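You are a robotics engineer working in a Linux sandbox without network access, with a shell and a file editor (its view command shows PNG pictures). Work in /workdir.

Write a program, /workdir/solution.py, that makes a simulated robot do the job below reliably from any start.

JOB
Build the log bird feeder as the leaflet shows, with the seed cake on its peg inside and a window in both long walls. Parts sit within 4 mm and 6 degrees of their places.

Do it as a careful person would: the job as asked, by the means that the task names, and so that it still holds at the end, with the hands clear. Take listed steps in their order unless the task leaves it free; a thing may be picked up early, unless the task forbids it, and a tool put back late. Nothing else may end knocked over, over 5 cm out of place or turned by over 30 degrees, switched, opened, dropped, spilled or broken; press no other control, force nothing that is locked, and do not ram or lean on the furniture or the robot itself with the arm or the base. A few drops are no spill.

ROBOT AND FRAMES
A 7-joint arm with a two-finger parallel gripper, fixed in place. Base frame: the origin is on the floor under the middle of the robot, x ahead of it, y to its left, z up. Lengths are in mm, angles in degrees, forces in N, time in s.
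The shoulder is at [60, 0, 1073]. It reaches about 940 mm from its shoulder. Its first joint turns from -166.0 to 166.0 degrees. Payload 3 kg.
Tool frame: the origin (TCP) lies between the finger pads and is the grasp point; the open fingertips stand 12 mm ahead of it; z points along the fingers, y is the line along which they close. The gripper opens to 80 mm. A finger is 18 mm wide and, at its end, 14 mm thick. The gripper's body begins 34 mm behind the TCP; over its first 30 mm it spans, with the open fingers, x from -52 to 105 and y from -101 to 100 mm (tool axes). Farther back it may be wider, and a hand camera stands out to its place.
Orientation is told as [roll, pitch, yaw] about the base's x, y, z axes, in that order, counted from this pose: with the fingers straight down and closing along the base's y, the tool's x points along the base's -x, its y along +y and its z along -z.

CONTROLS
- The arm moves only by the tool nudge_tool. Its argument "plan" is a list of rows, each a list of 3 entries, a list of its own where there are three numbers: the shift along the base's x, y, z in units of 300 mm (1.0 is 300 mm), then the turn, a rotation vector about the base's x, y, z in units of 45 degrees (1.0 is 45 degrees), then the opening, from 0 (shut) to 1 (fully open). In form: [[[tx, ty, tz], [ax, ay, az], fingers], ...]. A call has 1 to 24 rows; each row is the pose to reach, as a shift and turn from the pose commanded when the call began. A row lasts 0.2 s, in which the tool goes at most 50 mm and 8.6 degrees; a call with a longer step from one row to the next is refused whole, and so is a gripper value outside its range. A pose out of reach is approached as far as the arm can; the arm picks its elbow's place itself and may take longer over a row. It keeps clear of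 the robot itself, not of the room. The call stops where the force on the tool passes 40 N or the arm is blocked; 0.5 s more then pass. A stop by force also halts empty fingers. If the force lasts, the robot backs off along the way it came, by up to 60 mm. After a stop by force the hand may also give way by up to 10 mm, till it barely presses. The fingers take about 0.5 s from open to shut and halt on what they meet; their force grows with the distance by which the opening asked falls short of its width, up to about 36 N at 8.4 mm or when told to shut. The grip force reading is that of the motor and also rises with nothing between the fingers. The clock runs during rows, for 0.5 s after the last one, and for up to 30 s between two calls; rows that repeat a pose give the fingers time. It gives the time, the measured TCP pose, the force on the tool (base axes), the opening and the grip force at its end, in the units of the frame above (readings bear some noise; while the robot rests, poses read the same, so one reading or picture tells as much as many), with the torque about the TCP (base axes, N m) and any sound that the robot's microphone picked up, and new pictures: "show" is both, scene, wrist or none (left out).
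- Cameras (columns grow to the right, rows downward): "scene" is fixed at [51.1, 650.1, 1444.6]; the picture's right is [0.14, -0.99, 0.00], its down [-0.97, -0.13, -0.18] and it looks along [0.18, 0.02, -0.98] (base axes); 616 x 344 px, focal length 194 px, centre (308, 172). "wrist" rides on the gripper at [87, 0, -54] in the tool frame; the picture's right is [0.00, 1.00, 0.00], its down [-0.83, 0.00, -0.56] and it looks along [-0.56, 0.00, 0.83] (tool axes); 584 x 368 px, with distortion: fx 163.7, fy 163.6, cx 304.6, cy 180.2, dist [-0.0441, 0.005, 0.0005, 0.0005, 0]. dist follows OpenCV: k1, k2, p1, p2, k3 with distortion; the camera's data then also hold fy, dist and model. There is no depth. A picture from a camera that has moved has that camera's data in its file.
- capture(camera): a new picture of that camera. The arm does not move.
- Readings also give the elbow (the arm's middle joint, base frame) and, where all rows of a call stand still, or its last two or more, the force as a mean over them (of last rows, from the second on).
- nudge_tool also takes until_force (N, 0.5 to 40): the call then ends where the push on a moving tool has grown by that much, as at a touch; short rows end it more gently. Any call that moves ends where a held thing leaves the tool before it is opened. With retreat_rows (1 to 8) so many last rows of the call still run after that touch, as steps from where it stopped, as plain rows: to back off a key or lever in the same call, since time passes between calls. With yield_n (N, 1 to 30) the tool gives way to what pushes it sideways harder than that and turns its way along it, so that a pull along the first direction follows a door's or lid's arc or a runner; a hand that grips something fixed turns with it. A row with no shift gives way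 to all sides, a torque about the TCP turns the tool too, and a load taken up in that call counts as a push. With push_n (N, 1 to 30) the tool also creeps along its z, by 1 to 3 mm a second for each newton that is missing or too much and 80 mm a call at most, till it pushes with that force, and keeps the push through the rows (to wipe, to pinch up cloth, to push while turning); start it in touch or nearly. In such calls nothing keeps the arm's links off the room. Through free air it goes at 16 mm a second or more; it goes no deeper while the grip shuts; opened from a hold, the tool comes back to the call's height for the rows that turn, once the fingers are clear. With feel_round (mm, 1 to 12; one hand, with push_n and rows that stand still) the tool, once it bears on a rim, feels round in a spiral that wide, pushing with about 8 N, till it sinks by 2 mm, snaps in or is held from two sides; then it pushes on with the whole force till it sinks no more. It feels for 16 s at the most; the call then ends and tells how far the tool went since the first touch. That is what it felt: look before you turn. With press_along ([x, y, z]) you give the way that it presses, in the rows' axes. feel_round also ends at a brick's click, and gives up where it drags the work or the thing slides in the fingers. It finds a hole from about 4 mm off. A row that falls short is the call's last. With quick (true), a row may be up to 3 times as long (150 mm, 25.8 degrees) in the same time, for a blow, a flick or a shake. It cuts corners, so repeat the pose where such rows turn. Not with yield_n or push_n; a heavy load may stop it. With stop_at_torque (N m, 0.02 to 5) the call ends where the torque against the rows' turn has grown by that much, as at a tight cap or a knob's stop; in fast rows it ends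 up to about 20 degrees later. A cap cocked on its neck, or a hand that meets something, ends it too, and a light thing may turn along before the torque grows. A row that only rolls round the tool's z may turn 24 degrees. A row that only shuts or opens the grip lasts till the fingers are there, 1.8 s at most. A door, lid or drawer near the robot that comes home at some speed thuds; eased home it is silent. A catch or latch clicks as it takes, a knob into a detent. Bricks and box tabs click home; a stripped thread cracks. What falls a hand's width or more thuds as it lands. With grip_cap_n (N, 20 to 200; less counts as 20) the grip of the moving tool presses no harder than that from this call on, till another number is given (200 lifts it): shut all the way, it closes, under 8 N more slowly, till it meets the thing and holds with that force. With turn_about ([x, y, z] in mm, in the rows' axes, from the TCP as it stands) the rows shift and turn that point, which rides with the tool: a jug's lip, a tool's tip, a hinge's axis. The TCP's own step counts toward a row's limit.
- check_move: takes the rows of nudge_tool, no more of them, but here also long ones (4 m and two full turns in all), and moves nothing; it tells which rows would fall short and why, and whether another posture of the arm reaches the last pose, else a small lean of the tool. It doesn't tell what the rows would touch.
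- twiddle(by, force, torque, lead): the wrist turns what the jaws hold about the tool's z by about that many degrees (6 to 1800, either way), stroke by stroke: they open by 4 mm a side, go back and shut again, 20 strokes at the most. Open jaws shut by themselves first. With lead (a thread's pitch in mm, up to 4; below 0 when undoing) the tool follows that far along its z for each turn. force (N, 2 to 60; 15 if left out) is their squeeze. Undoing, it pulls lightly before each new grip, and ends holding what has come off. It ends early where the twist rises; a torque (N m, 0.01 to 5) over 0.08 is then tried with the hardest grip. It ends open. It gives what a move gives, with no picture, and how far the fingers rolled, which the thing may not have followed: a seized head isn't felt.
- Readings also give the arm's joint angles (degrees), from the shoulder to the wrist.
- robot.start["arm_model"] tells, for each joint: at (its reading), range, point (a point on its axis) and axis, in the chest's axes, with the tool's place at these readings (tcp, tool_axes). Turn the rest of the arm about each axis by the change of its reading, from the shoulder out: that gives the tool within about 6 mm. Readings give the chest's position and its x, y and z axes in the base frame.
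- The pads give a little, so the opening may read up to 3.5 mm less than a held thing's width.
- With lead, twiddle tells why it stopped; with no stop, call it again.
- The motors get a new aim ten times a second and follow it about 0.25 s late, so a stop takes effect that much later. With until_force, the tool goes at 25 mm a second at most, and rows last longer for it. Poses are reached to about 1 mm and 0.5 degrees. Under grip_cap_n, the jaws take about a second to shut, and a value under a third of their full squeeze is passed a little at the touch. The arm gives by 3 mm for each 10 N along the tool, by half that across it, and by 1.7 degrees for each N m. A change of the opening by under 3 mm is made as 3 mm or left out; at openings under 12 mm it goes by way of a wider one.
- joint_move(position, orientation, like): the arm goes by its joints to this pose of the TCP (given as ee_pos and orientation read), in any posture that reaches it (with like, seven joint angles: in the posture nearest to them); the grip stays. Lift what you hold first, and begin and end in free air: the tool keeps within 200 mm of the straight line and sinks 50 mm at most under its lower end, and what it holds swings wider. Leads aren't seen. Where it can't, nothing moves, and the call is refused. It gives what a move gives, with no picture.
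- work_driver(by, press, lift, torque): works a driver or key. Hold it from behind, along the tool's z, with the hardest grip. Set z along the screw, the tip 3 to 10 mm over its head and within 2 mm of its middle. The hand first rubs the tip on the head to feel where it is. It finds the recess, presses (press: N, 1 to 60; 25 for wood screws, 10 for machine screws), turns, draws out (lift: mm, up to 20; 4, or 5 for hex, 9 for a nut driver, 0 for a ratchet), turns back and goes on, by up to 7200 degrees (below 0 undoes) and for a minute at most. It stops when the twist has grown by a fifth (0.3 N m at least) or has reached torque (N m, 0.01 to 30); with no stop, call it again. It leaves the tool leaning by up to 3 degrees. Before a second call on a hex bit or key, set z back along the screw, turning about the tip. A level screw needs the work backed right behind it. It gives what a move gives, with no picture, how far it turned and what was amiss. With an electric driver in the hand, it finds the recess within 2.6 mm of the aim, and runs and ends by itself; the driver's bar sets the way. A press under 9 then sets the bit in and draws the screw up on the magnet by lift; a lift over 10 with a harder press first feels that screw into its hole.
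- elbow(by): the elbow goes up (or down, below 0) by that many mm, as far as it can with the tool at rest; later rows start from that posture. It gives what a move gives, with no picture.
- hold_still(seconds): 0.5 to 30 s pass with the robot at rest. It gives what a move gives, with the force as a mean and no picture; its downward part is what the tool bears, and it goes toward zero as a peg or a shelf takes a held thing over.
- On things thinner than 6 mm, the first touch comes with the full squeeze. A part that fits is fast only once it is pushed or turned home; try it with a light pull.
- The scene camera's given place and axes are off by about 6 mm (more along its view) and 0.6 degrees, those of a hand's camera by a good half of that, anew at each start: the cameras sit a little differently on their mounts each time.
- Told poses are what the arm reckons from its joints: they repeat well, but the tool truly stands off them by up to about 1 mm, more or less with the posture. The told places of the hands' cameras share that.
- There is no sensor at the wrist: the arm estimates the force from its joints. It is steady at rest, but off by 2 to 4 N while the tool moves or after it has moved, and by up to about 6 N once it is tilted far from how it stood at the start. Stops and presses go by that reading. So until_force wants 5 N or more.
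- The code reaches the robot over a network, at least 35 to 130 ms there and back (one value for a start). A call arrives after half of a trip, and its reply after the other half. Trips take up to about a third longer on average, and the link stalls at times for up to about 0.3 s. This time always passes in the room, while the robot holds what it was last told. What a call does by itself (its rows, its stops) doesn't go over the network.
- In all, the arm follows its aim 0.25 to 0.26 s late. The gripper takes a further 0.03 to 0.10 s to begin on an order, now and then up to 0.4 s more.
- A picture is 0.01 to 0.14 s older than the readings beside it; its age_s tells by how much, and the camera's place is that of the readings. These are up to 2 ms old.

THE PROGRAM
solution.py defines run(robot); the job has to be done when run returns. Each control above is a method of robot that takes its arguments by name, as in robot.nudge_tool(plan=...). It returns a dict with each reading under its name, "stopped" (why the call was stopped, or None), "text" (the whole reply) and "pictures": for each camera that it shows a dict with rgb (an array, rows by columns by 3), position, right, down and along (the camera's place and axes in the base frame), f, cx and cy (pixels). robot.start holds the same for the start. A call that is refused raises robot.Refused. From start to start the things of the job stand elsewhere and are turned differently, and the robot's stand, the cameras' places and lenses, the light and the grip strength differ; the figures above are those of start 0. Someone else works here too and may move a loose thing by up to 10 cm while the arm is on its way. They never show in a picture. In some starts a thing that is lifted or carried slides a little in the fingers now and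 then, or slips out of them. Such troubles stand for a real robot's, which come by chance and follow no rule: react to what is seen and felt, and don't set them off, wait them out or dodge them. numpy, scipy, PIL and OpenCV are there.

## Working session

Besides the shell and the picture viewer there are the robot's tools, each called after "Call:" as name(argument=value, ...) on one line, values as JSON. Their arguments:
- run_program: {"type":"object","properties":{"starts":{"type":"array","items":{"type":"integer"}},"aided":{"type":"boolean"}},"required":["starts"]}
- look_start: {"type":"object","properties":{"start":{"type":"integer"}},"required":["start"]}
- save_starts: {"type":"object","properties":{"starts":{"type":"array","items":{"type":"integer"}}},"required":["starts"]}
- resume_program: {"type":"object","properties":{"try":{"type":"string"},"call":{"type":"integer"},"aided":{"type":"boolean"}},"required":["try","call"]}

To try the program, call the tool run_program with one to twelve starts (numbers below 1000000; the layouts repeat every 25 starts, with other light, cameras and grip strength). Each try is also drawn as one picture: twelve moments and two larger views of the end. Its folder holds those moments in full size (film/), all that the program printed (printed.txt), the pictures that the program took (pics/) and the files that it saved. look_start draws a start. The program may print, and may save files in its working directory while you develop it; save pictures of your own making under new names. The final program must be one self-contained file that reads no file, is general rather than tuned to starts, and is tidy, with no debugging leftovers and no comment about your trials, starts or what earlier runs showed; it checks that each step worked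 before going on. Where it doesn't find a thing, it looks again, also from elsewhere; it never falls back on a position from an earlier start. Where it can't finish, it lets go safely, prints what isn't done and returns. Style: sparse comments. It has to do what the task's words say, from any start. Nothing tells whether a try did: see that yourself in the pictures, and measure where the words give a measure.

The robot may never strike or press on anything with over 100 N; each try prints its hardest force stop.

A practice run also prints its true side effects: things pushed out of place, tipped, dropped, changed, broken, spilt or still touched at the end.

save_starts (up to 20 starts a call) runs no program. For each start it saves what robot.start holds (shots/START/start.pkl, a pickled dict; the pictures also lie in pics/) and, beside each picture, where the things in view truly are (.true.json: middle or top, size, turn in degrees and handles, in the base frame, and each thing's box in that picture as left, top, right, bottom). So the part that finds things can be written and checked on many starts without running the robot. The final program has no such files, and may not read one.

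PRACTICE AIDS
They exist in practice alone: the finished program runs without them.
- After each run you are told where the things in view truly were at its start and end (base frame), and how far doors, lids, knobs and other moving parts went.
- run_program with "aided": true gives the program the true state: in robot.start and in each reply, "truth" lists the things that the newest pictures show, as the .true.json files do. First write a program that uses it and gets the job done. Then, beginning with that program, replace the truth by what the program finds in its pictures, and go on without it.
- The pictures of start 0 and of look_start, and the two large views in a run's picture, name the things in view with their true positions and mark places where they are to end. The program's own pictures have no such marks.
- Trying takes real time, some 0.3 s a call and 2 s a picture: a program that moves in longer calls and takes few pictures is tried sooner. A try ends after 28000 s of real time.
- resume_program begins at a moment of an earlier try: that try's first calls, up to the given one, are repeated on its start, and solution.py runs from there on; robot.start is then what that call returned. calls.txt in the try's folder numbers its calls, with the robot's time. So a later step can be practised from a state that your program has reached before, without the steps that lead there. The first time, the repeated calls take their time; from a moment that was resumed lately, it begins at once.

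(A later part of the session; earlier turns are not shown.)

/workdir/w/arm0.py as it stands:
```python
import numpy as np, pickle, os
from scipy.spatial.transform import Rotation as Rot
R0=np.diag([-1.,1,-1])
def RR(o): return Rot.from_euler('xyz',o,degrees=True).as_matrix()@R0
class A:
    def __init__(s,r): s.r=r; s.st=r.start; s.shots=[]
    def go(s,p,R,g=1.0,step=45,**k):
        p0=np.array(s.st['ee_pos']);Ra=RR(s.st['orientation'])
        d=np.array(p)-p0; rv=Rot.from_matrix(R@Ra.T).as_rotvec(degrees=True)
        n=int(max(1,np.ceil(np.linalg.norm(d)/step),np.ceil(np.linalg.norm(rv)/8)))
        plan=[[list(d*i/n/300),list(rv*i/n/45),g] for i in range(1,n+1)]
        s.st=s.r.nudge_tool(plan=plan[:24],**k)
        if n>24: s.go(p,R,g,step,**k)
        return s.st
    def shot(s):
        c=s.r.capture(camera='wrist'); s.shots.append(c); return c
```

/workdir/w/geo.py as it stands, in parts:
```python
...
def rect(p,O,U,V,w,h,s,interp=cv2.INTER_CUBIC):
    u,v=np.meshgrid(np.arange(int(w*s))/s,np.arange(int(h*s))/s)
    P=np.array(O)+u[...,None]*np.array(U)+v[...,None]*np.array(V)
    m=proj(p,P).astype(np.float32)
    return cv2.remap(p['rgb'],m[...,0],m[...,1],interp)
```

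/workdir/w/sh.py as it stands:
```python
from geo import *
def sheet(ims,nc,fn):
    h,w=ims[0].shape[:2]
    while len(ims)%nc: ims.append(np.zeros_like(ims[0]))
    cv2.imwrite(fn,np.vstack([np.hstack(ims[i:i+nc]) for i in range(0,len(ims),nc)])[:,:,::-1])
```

Call:
run_program(starts=[3])

```text
start 3: the program ran to its end; ended at 48 s after 61 calls; force stops 0; side effects: none; picture: runs/007_start3/film.png
truly, at the start (base frame, mm): feeder floor middle [530.0, 122.0, 758.0], turned 90.0 degrees; seed cake middle [664.0, -88.0, 752.0], turned -11.0 degrees; short log middle [215.0, 404.0, 752.0], turned 51.0 degrees; short log middle [216.0, 333.0, 752.0], turned 48.0 degrees; window log middle [381.0, 658.0, 752.0], turned 68.0 degrees; window log middle [413.0, 543.0, 752.0], turned 62.0 degrees; short log middle [129.0, 424.0, 752.0], turned 30.0 degrees; short log middle [282.0, 268.0, 752.0], turned 18.0 degrees; window log middle [404.0, 429.0, 752.0], turned 51.0 degrees; window log middle [434.0, 397.0, 752.0], turned 45.0 degrees; short log middle [345.0, 215.0, 752.0], turned 48.0 degrees; short log middle [378.0, 195.0, 752.0], turned 45.0 degrees; gable middle [471.0, 384.0, 764.0], turned 43.0 degrees; roof half middle [748.0, 32.0, 750.0], turned -34.0 degrees; gable middle [671.0, 277.0, 764.0], turned -42.0 degrees; roof half middle [945.0, -9.0, 750.0], turned -50.0 degrees
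truly, at the end (base frame, mm): feeder floor middle [530.0, 122.0, 758.0], turned 90.0 degrees; seed cake middle [664.0, -88.0, 752.0], turned -11.0 degrees; short log middle [215.0, 404.0, 752.0], turned 51.0 degrees; short log middle [216.0, 333.0, 752.0], turned 48.0 degrees; window log middle [381.0, 658.0, 752.0], turned 68.0 degrees; window log middle [413.0, 543.0, 752.0], turned 62.0 degrees; short log middle [129.0, 424.0, 752.0], turned 30.0 degrees; short log middle [282.0, 268.0, 752.0], turned 18.0 degrees; window log middle [404.0, 429.0, 752.0], turned 51.0 degrees; window log middle [434.0, 397.0, 752.0], turned 45.0 degrees; short log middle [345.0, 215.0, 752.0], turned 48.0 degrees; short log middle [378.0, 195.0, 752.0], turned 45.0 degrees; gable middle [471.0, 384.0, 764.0], turned 43.0 degrees; roof half middle [748.0, 32.0, 750.0], turned -34.0 degrees; gable middle [671.0, 277.0, 764.0], turned -42.0 degrees; roof half middle [945.0, -9.0, 750.0], turned -50.0 degrees
9] [-0.4, -0.7, 0.9] 29.2 0.65
0 [-0.3 -0.7 -0.3] [0.0, 0.1, 70.4] [-1.7, 0.2, 1.2] 30.4 1.59
1 [-0.2  0.6  1. ] [-0.1, 0.1, 69.8] [-1.0, -0.2, 0.2] 31.1 0.67
2 [ 0.4 -0.1 -0.4] [0.0, -0.4, 69.8] [-0.9, -0.2, -0.4] 32.0 0.7
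3 [ 0.4  0.  -0.2] [0.4, 0.2, 70.3] [-1.2, -0.6, -0.2] 32.8 0.64
4 [ 0.2  0.1 -0.1] [-0.1, 0.1, 69.8] [-0.7, -0.5, 0.0] 33.6 0.48
x+.3 [ 0.3  0.  -0.1] [-0.1, 0.1, 69.8]
x+.3 [ 0.2  0.  -0.1] [-0.1, 0.1, 69.8]
x+.3 [ 0.3  0.  -0.1] [-0.1, 0.1, 69.8]
x+.3 [ 0.2  0.  -0.1] [-0.1, 0.1, 69.8]
x+.3 [ 1.4 -0.2 -0.3] [-0.1, 0.1, 69.8]
x+.3 [ 1.3 -0.2 -0.2] [-0.1, 0.1, 69.8]
x+.3 [ 1.3 -0.2 -0.2] [-0.1, 0.1, 69.8]
x+.3 [ 1.8 -0.2  0. ] [-0.1, 0.1, 69.8]
0 [ 1.8 -0.1  0.1] [-0.1, 0.1, 69.8]
0 [ 1.7 -0.1  0. ] [-0.1, 0.1, 69.8]
0 [ 1.8 -0.1  0. ] [-0.1, 0.1, 69.8]
z-5 [ 1.8  0.  -5.2] [-0.1, 0.2, 69.8] [-1.6, 0.0, 0.5]
z-5 [ 1.8 -0.1 -9.9] [-0.1, 0.2, 69.8] [-1.4, 0.0, 1.4]
z-5 [  2.2   0.1 -14.7] [-0.1, 0.1, 69.8] [-0.6, -0.1, 2.2]
z-5 [  2.4   0.1 -19.9] [-0.1, 0.1, 69.8] [-0.2, 0.2, 0.5]
z-5 [  2.   -0.2 -24.8] [-0.1, 0.2, 69.8] [-0.4, 0.1, 0.4]
z-5 [  2.1   0.3 -30. ] [-0.1, 0.1, 69.8] [-0.5, 0.1, 1.9]
{'stopped': None, 'text': 'would fall short: row 1 (row 1: the arm is stretched; short by 166.0 mm and 0.0 degrees; no clear posture reaches the last pose from here)', 'would fall short': 'row 1 (row 1: the arm is stretched; short by 166.0 mm and 0.0 degrees; no clear posture reaches the last pose from here)', 'pictures': {}}
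{'stopped': None, 'text': 'every row is in reach', 'every row is in reach': '', 'pictures': {}}
{'stopped': None, 'text': 'every row is in reach', 'every row is in reach': '', 'pictures': {}}
{'stopped': None, 'text': 't: 47.8\nee_pos: [572.1, 130.3, 840.2]\norientation: [-0.1, 0.1, 69.8]\nwrist_force: [-0.6, 0.1, 1.9]\nmean force: [-0.54, 0.1, 1.91]\ntorque: [-0.11, 0.11, -0.02]\nwidth: 80.0\nfinger_force: 0.1\njoint angles: [12.5, 19.4, 1.7, 131.7, -1.5, 28.9, -54.4]\nelbow: [238.0, 42.0, 1344.0]\nchest position: [-0.1, -0.0, 1072.8]\nchest axes: [[1.0, 0.0, 0.0], [0.0, 1.0, 0.0], [0.0, 0.0, 1.0]]', 't': 47.8, 'ee_pos': [572.1, 130.3, 840.2], 'orientation': [-0.1, 0.1, 69.8], 'wrist_force': [-0.6, 0.1, 1.9], 'mean force': [-0.54, 0.1, 1.91], 'torque': [-0.11, 0.11, -0.02], 'width': 80.0, 'finger_force': 0.1, 'joint angles': [12.5, 19.4, 1.7, 131.7, -1.5, 28.9, -54.4], 'elbow': [238.0, 42.0, 1344.0], 'chest position': [-0.1, -0.0, 1072.8], 'chest axes': [[1.0, 0.0, 0.0], [0.0, 1.0, 0.0], [0.0, 0.0, 1.0]], 'pictures': {}}
```

```bash
cd /workdir/w; head -22 ../runs/007_start3/printed.txt; python3 - <<'E'
from sh import *
from arm0 import RR
S=pickle.load(open('../runs/007_start3/grip.pkl','rb'))
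ims=[]
for st,sc,wr in S:
    p=sc['pictures']['scene'];R=RR(st['orientation']);T=np.array(st['ee_pos'])
    print(R.T@(p['position']-T))
    ims.append(cv2.resize(p['rgb'][:,100:520],None,fx=1.5,fy=1.5,interpolation=cv2.INTER_CUBIC))
sheet(ims,3,'a.png')
E
```

```text
[217.9, 475.8, 1111.0] [0.0, 0.0, 0.0] 80.0 None
[217.9, 475.8, 1111.0] [0.0, 0.0, 0.0] 24.1 None
[218.6, 476.2, 1130.4] [0.3, 44.8, 0.2] 24.1 None
[217.7, 475.6, 1130.2] [-0.3, 45.3, -0.2] 79.8 None
[218.4, 476.4, 1130.9] [0.0, 44.8, 0.1] 0.0 None
[218.2, 475.4, 1110.8] [0.1, 0.2, 79.9] 24.1 None
0 [-0.2  0.1 -0.8] [0.3, 0.0, 30.3] [-0.9, 0.6, 0.4] 22.0 1.02
1 [-0.3  0.1  0.5] [0.2, -0.1, 30.0] [-0.5, 1.1, 0.5] 22.7 0.67
2 [-0.3  0.1  0.4] [-0.2, 0.2, 30.0] [-1.2, 1.3, 0.1] 23.5 0.62
3 [-0.2  0.  -0.6] [-0.2, 0.2, 30.0] [-1.2, 1.1, 1.2] 24.2 1.15
4 [ 0.5 -0.2  0.5] [0.2, -0.1, 30.0] [-2.3, -0.4, 0.8] 25.0 0.56
0 [-0.1  0.3  0.5] [0.0, -0.4, 50.1] [-1.3, 0.2, -0.2] 26.2 0.92
1 [-0.2  0.  -0.9] [-0.3, 0.0, 49.9] [-0.6, -0.4, -0.2] 26.9 0.53
2 [ 0.1 -0.3  0.4] [0.1, 0.3, 49.9] [-0.4, -1.0, -0.3] 27.7 0.51
3 [ 0.1 -0.3  0.2] [0.1, 0.3, 49.9] [-0.4, -1.0, -0.3] 28.4 0.55
4 [ 0.   1.  -0.7] [-0.1, -0.4, 49.9] [-0.4, -0.7, 0.9] 29.2 0.65
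0 [-0.3 -0.7 -0.3] [0.0, 0.1, 70.4] [-1.7, 0.2, 1.2] 30.4 1.59
1 [-0.2  0.6  1. ] [-0.1, 0.1, 69.8] [-1.0, -0.2, 0.2] 31.1 0.67
2 [ 0.4 -0.1 -0.4] [0.0, -0.4, 69.8] [-0.9, -0.2, -0.4] 32.0 0.7
3 [ 0.4  0.  -0.2] [0.4, 0.2, 70.3] [-1.2, -0.6, -0.2] 32.8 0.64
4 [ 0.2  0.1 -0.1] [-0.1, 0.1, 69.8] [-0.7, -0.5, 0.0] 33.6 0.48
x+.3 [ 0.3  0.  -0.1] [-0.1, 0.1, 69.8]
[ 164.3   23.5 -174.5]
[ 164.3   23.5 -174.5]
[226.31000865  23.64327691   6.27657896]
[225.87171655  23.16579916   7.34189438]
[225.845168    23.18759524   6.39574223]
[   5.94552141  166.54510948 -174.38990018]
```

View /workdir/w/a.png

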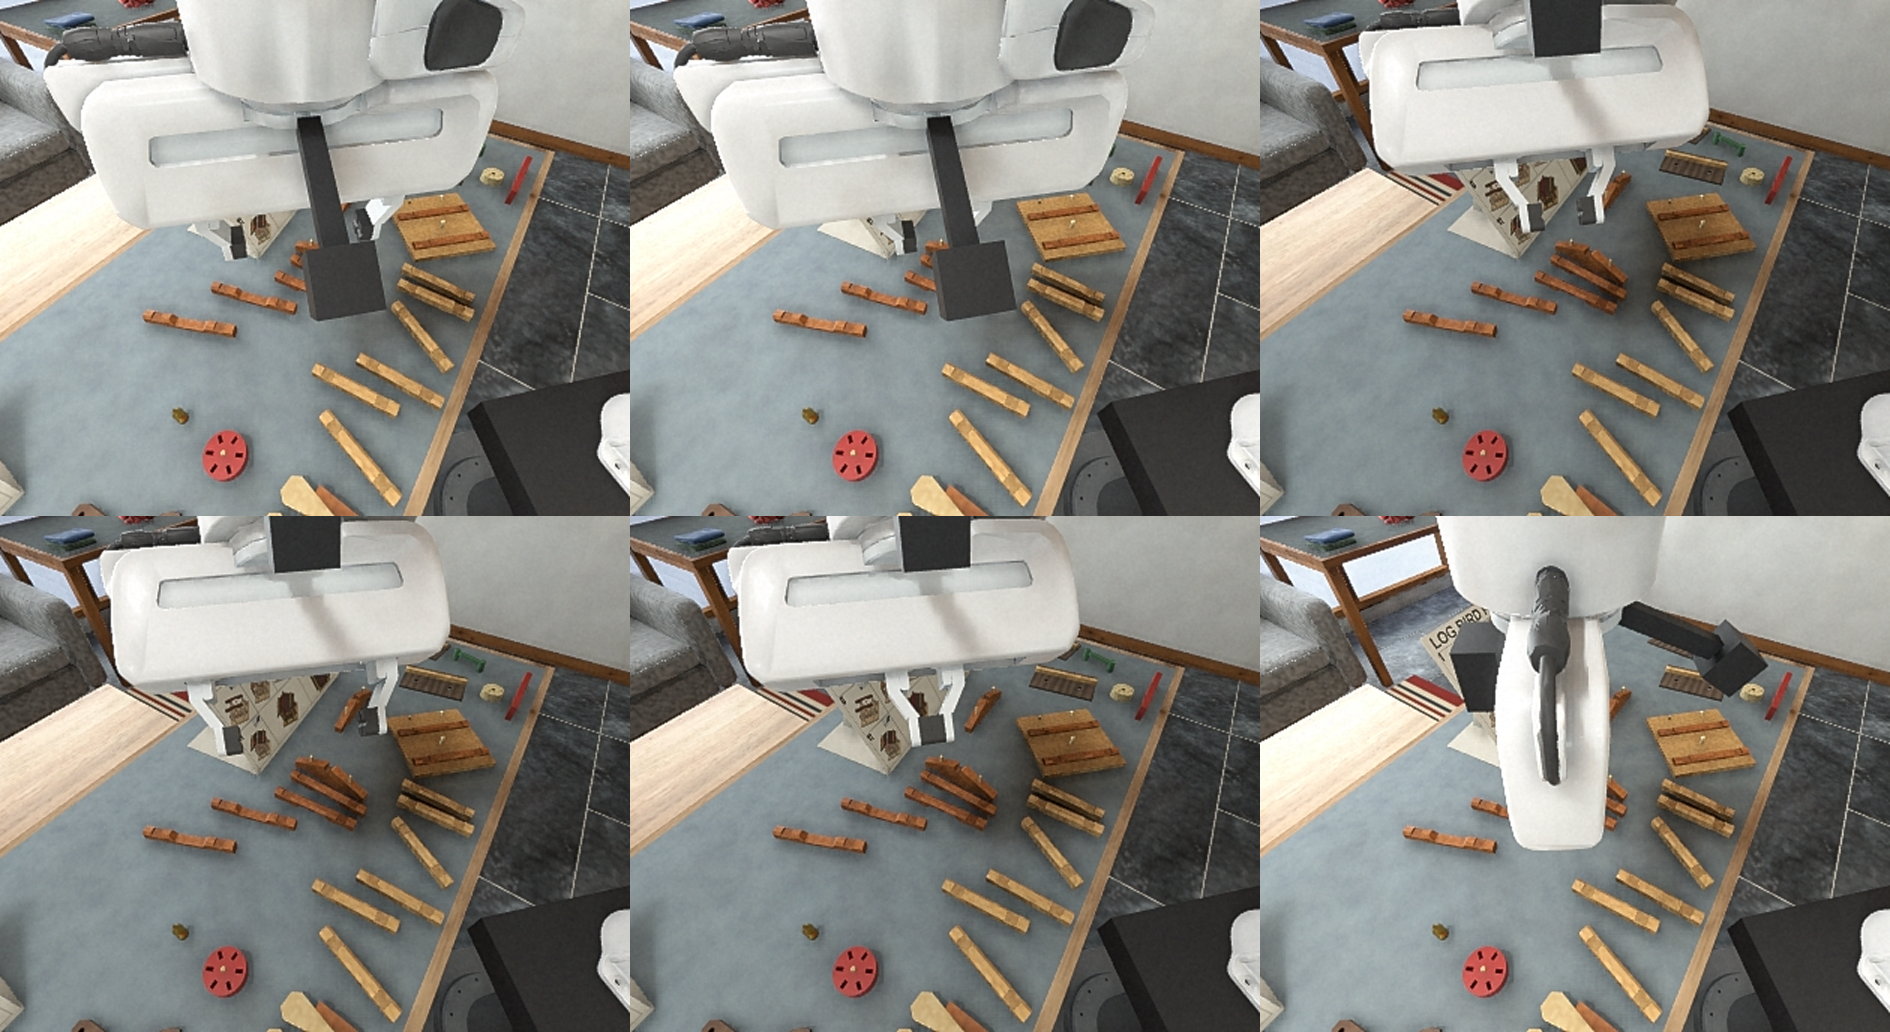

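```bash
cd /workdir/w; cat >> sh.py <<'E'
def grid(im,O,s,step=10,col=(0,255,255)):
    im=im.copy();h,w=im.shape[:2];ov=im.copy()
    for ax,n in ((0,w),(1,h)):
        a=np.ceil(O[ax]/step)*step
        while (a-O[ax])*s<n:
            k=int(round((a-O[ax])*s))
            if ax==0: cv2.line(ov,(k,0),(k,h),col,1);cv2.putText(im,'%d'%a,(k+1,10),0,0.35,(255,255,255),1)
            else: cv2.line(ov,(0,k),(w,k),col,1);cv2.putText(im,'%d'%a,(0,k-1),0,0.35,(255,255,255),1)
            a+=step
    return cv2.addWeighted(im,0.75,ov,0.25,0)
E
python3 - <<'E'
from sh import *
from arm0 import RR
S=pickle.load(open('../runs/007_start3/grip.pkl','rb'))
ims=[]
for st,sc,wr in S[2:5]:
    p=sc['pictures']['scene'];R=RR(st['orientation']);T=np.array(st['ee_pos'])
    im=rect(p,T+R@np.array([9,-75,-60]),R[:,1],R[:,2],150,90,4)
    ims.append(grid(im,(-75,-60),4))
for st,sc,wr in S[2:5]:
    p=wr['pictures']['wrist'];R=RR(st['orientation']);T=np.array(st['ee_pos'])
    im=rect(p,T+R@np.array([9,-75,-60]),R[:,1],R[:,2],150,90,4)
    ims.append(grid(im,(-75,-60),4))
sheet(ims,3,'a.png')
E
```

```text
(no output)
```

View /workdir/w/a.png

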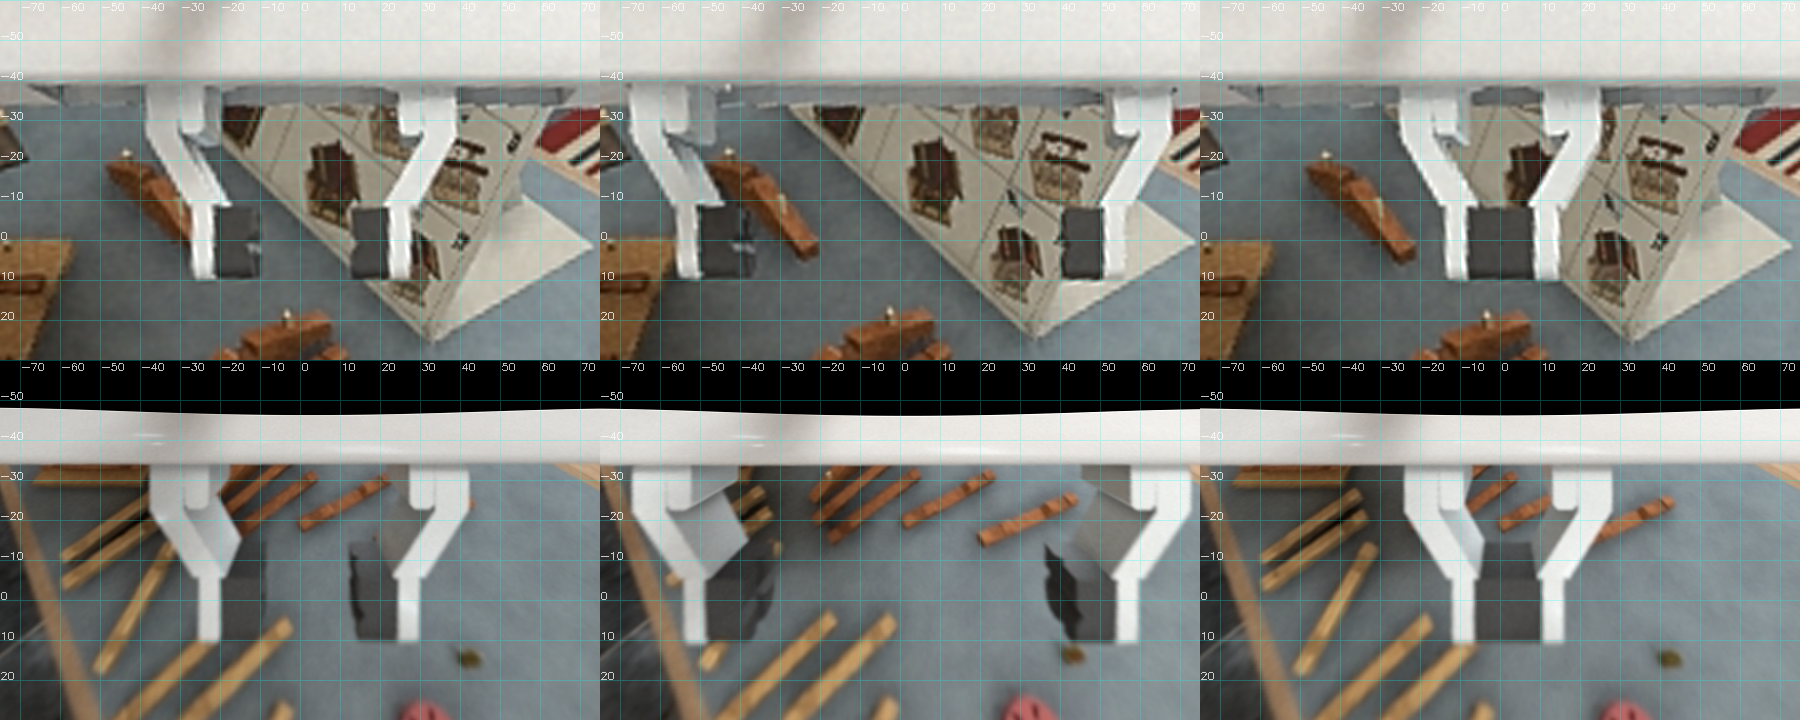

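```bash
cd /workdir/w; cat > meas.py <<'E'
"""dev: parametric models + bundle adjustment of dimensions"""
import numpy as np, cv2, pickle, itertools
from scipy.spatial.transform import Rotation as Rot
from scipy.ndimage import map_coordinates
from arm0 import RR
def plane(n,p):
    n=np.array(n,float);n/=np.linalg.norm(n);return [*n,n@np.array(p,float)]
def box(x0,x1,y0,y1,z0,z1):
    return [[-1,0,0,-x0],[1,0,0,x1],[0,-1,0,-y0],[0,1,0,y1],[0,0,-1,-z0],[0,0,1,z1]]
def cyl(c,r,h,axis=(0,0,1),n=20,r1=None):
    a=np.array(axis,float);u=np.cross([0,1,0],a);u/=np.linalg.norm(u);v=np.cross(a,u);c=np.array(c,float)
    r1=r if r1 is None else r1
    P=[plane(-a,c),plane(a,c+a*h)]
    for t in np.arange(n)*2*np.pi/n:
        d=u*np.cos(t)+v*np.sin(t);P.append(plane(d*h+a*(r-r1),c+d*r))
    return P
def seg(P,i,j):
    d=np.cross(P[i,:3],P[j,:3]);L=np.linalg.norm(d)
    if L<1e-6: return None
    d/=L;p=np.linalg.solve(np.array([P[i,:3],P[j,:3],d]),[P[i,3],P[j,3],0])
    num=P[:,3]-P[:,:3]@p;den=P[:,:3]@d
    if (num[np.abs(den)<1e-9]<-1e-6).any(): return None
    lo=(num/np.where(den<-1e-9,den,np.nan));hi=(num/np.where(den>1e-9,den,np.nan))
    return p,d,np.nanmax(lo),np.nanmin(hi)
def inside(solids,X):
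    o=np.zeros(X.shape[:-1],bool)
    for P in solids: o|=(X@P[:,:3].T<=P[:,3]+1e-6).all(-1)
    return o
class Shape:
    def __init__(s,fn,dims,step=2.5):
        s.fn=fn;s.dims=dims;s.solids=[np.array(P,float) for P in fn(**dims)]
        s.edges=[];T=[];N1=[];N2=[];seen=set();ang=(np.arange(48)+.5)*np.pi/24
        for k,P in enumerate(s.solids):
            for i,j in itertools.combinations(range(len(P)),2):
                e=seg(P,i,j)
                if e is None or e[3]-e[2]<0.4: continue
                p,d,a,b=e;n=max(1,int(round((b-a)/step)));f=(np.arange(n)+.5)/n
                X=p+d*(a+(b-a)*f)[:,None];u=P[i,:3];v=np.cross(d,u)
                fr=inside(s.solids,X[:,None]+0.15*(np.cos(ang)[:,None]*u+np.sin(ang)[:,None]*v)).mean(1)
                ok=(np.abs(fr-.5)>.03)&(fr<.97)
                if not ok.any(): continue
                s.edges.append((k,i,j,f[ok]));m=ok.sum();T+=[d]*m;N1+=[P[i,:3]]*m;N2+=[P[j,:3]]*m
        s.tan=np.array(T);s.n1=np.array(N1);s.n2=np.array(N2);s.smooth=(s.n1*s.n2).sum(1)>.93
        s.pts=s.points(dims)
    def points(s,dims):
        S=[np.array(P,float) for P in s.fn(**dims)];out=[]
        for k,i,j,f in s.edges:
            P=S[k];d=np.cross(P[i,:3],P[j,:3]);d/=np.linalg.norm(d);p=np.linalg.solve(np.array([P[i,:3],P[j,:3],d]),[P[i,3],P[j,3],0])
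            num=P[:,3]-P[:,:3]@p;den=P[:,:3]@d
            a=(num[den<-1e-9]/den[den<-1e-9]).max();b=(num[den>1e-9]/den[den>1e-9]).min()
            out.append(p+d*(a+(b-a)*f)[:,None])
        return np.vstack(out)
def hidden(solids,X,c,eps=0.4):
    D=c-X;L=np.linalg.norm(D,axis=1);D=D/L[:,None];o=np.zeros(len(X),bool)
    for P in solids:
        num=P[:,3]-0.03-X@P[:,:3].T;den=D@P[:,:3].T;t=num/np.where(np.abs(den)<1e-9,1e-9,den)
        a=np.where(den<-1e-9,t,-1e9).max(1);b=np.where(den>-1e-9,t,1e9).min(1)
        o|=(a<b)&(b>eps)&(a<L)
    return o
def hand(w):
    S=[box(-32,32,-102,102,-100,-45),box(-19,19,-100,100,-46,-34)]
    for s in(-1,1):
        a,b=sorted((s*(w/2-2),s*(w/2+17)));S.append(box(-12,12,a,b,-9,14))
        a,b=sorted((s*(w/2+3),s*(w/2+28)));S.append(box(-12,12,a,b,-36,-20)) 
        a,b=sorted((s*(w/2+3),s*(w/2+28)));S.append(box(-12,12,a,b,-21,-3)+[plane((0,s*18,11),(0,s*(w/2+18),-6))])
    return [np.array(P,float) for P in S]
class View:
    def __init__(s,p):
        s.p=p;s.R=np.array([p['right'],p['down'],p['along']]).T;s.o=np.array(p['position'])
        u,_,vt=np.linalg.svd(s.R);s.R=u@vt
        r=p['rgb'].astype(np.float32);s.f=np.dstack([r.mean(2)*.8,r[...,0]-r[...,2],(r[...,0]-r[...,1])])
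        s.f=cv2.GaussianBlur(s.f,(0,0),.6)
        M=np.array([[0,1,0],[-.8269,0,-.5625],[-.5625,0,.8269]]).T
        s.Rt=s.R@M.T;s.ot=s.o-s.Rt@[87,0,-54];s.w=80
    def cam(s,cal): return s.R@Rot.from_rotvec(cal[3:6]/100).as_matrix(),s.o+s.R@cal[:3]
    def proj(s,X,cal):
        R,o=s.cam(cal);q=(X-o)@R;z=np.maximum(q[:,2],1e-3);x=q[:,0]/z;y=q[:,1]/z;p=s.p
        k=np.array(p['dist']);r2=x*x+y*y;ex=cal[6:] if len(cal)>6 else np.zeros(4)
        f=1+(k[0]+ex[3]/100)*r2+k[1]*r2*r2
        xd=x*f+2*k[2]*x*y+k[3]*(r2+2*x*x);yd=y*f+k[2]*(r2+2*y*y)+2*k[3]*x*y
        return np.stack([xd*(p['f']+ex[0])+p['cx']+ex[1],yd*(p['fy']+ex[0])+p['cy']+ex[2]],-1)
def pose(q): return Rot.from_euler('z',q[2],degrees=True).as_matrix(),np.array([q[0],q[1],0.])
def search(v,uv,n,rad):
    t=np.arange(-rad-1,rad+1.01,.5);tt=np.stack([n[:,1],-n[:,0]],1);pr=0
    for a in(-.8,.8):
        m=(uv[:,None]+t[None,:,None]*n[:,None]+a*tt[:,None]).astype(np.float32)
        pr=pr+cv2.remap(v.f,m[...,0],m[...,1],cv2.INTER_CUBIC)/2
    g=np.linalg.norm(pr[:,2:]-pr[:,:-2],axis=2);t=t[1:-1]
    pk=np.zeros_like(g);pk[:,1:-1]=np.where((g[:,1:-1]>=g[:,:-2])&(g[:,1:-1]>g[:,2:]),g[:,1:-1],0)
    k=np.clip((np.sqrt(pk)*np.exp(-.5*(t/(rad*.7))**2)).argmax(1),1,len(t)-2);i=np.arange(len(k))
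    a,b,c=g[i,k-1],g[i,k],g[i,k+1];d=t[k]+.5*np.clip(.5*(a-c)/np.minimum(a-2*b+c,-1e-6),-1,1)
    return d,pk[i,k]
# ---- models
def logx(L,c,nb,nt,ty,cz,z0=0,bottom=True,win=None):
    def oct_(s): return [plane((0,y*cz,s*(9-ty)),(0,y*ty,z0+12+s*12)) for y in(-1,1)]
    S=[]
    def cap(s,xa,xb,h):
        P=[[0,1,0,9],[0,-1,0,9],[0,0,s,s*(z0+12)+12],[0,0,-s,-s*(z0+12)-h]]+oct_(s)
        for (x6,x12),d in((xa,-1),(xb,1)): P.append(plane((d*6,0,-d*s*(x12-x6)),(x6,0,z0+12+s*6)))
        return P
    for s in((1,-1) if bottom else(1,)):
        for d in(1,-1):
            a,b=(d*(c+nb),d*(c+nt)),(d*L/2,d*L/2)
            S.append(cap(s,*((a,b) if d>0 else(b,a)),6))
        if win and s==win[0]:
            for d in(1,-1):
                a,b=(d*(win[1]+win[2])/2,d*win[2]),(d*(c-nb),d*(c-nt))
                S.append(cap(s,*((a,b) if d>0 else(b,a)),6))
        else: S.append(cap(s,(-c+nb,-c+nt),(c-nb,c-nt),6))
    if win:
        s=win[0];lo,hi=sorted((12-6*s,12+s*win[3]));S.append(box(-L/2,L/2,-9,9,lo,hi)+oct_(-s))
        lo,hi=sorted((12+6*s,12+s*win[3]))
        for d in(1,-1):
            a,b=sorted((0,d*L/2));S.append(box(a,b,-9,9,lo,hi)+oct_(s)+[plane((-d*6,0,s*(win[2]-win[1])/2),(d*(win[1]+win[2])/2,0,12+6*s))])
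    else: S.append(box(-L/2,L/2,-9,9,z0+(6 if bottom else 12),z0+18)+oct_(1)+(oct_(-1) if bottom else[]))
    return S
def short(L,c,nb,nt,ty,cz): return logx(L,c,nb,nt,ty,cz)
def winup(L,c,nb,nt,ty,cz,w0,w1,wz): return logx(L,c,nb,nt,ty,cz,win=(1,w0,w1,wz))
def windn(L,c,nb,nt,ty,cz,w0,w1,wz): return logx(L,c,nb,nt,ty,cz,win=(-1,w0,w1,wz))
def shift(S,d): return [[[*p[:3],p[3]+np.dot(p[:3],d)] for p in P] for P in S]
def floor(W,T,L,c,nb,nt,ty,cz,y0,sp,sz,pr,ph,qx,qy,qr,qh):
    S=[box(-W/2,W/2,-W/2,W/2,0,T)]
    for d in(-1,1):
        S+=shift(logx(L,c,nb,nt,ty,cz,z0=sz,bottom=False),(0,y0+d*sp,0))
        S.append(cyl((d*qx,qy,T),qr,qh-T))
    S.append(cyl((0,y0,T),pr,ph-T));return S
def gable(L,c,nb,nt,nh,he,sl,sb,st,sz,px,pr,pl,pa):
    S=[];k=np.tan(np.radians(sl))
    for d in(-1,1):
        top=plane((d*k,0,1),(d*L/2,0,he));a,b=sorted((0,d*L/2))
        S.append(box(a,b,-9,9,nh,sz)+[top])
        S.append(box(a,b,-9,9,sz,90)+[top,plane((-d*10,0,st-sb),(d*sb,0,sz))])
        S.append(box(a,b,-9,9,0,nh)+[plane((-d*6,0,nb-nt),(d*(c+nb),0,nh))])
        ax=np.array((d*np.sin(np.radians(pa)),0,np.cos(np.radians(pa))))
        S.append(cyl(np.array((d*px,0,he+(L/2-px)*k))-2*ax,pr,pl+2,ax))
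    S.append(box(-L/2,L/2,-9,9,0,nh)+[plane((d*6,0,nb-nt),(d*(c-nb),0,nh)) for d in(-1,1)])
    return S
def ridge(L,W,H,c,nb,nt,nh):
    S=[box(-L/2,L/2,-W/2,W/2,nh,H)]
    for d in(-1,1):
        a,b=sorted((0,d*L/2));S.append(box(a,b,-W/2,W/2,0,nh)+[plane((-d*nh,0,nb-nt),(d*(c+nb),0,nh))])
    S.append(box(-L/2,L/2,-W/2,W/2,0,nh)+[plane((d*nh,0,nb-nt),(d*(c-nb),0,nh)) for d in(-1,1)])
    return S
def roof(W,L,T,hx,hy,ha,hb,bx,bw,bh,bl):
    S=[box(-W/2,hx-ha,-L/2,L/2,0,T),box(hx+ha,W/2,-L/2,L/2,0,T)]
    for a,b in((-L/2,-hy-hb),(-hy+hb,hy-hb),(hy+hb,L/2)): S.append(box(hx-ha,hx+ha,a,b,0,T))
    S.append(box(bx-bw/2,bx+bw/2,-bl/2,bl/2,T,bh));return S
def cake(r,h,hr):
    S=[];n=24
    for t in np.arange(n)*2*np.pi/n:
        d=np.array([np.cos(t),np.sin(t),0]);a,b=t-np.pi/n,t+np.pi/n
        S.append([[0,0,-1,0],[0,0,1,h],[*d,r],[*-d,-hr],[np.sin(a),-np.cos(a),0,0],[-np.sin(b),np.cos(b),0,0]])
    return S
def perch(c,r,h,r1,h1,bw,b0,b1,bc):
    S=[]
    for d in(-1,1): S+=[cyl((d*c,0,0),r,h),cyl((d*c,0,h),r,h1-h,r1=r1)]
    S.append(box(-c,c,-bw/2,bw/2,b0,b1)+[plane((0,y,z),(0,y*(bw/2-bc),b1 if z>0 else b0)) for y in(-1,1) for z in(-1,1)]);return S
E
python3 - <<'E'
from sh import *
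S=[s['pictures']['wrist'] for s in pickle.load(open('../runs/006_start4/shots.pkl','rb'))]
def R(i,c,yaw,z,w,h,s=4,side=None):
    a=np.radians(yaw);U=np.array([np.cos(a),np.sin(a),0]);V=np.array([-np.sin(a),np.cos(a),0])
    if side is None: return grid(rect(S[i],np.array([*c,z])-U*w/2-V*h/2,U,V,w,h,s),(-w/2,-h/2),s)
    return grid(rect(S[i],np.array([*c,740+h-10])-U*w/2+V*side,U,[0,0,-1],w,h,s),(-w/2,10-h),s)
sheet([R(1,(359,496),100,752,200,200),R(11,(545,508),0,745,200,200),np.vstack([R(7,(202,584),76,0,200,70,side=9),R(14,(652,340),-2,0,200,65,side=7),R(28,(-23,501),97,0,200,65,side=9)]),np.vstack([R(24,(301,297),139,764,200,50),R(28,(-23,501),97,764,200,50),R(18,(748,425),108,765,200,50),R(15,(748,425),108,0,200,50,side=0)])],2,'a.png')
E
```

```text
(no output)
```

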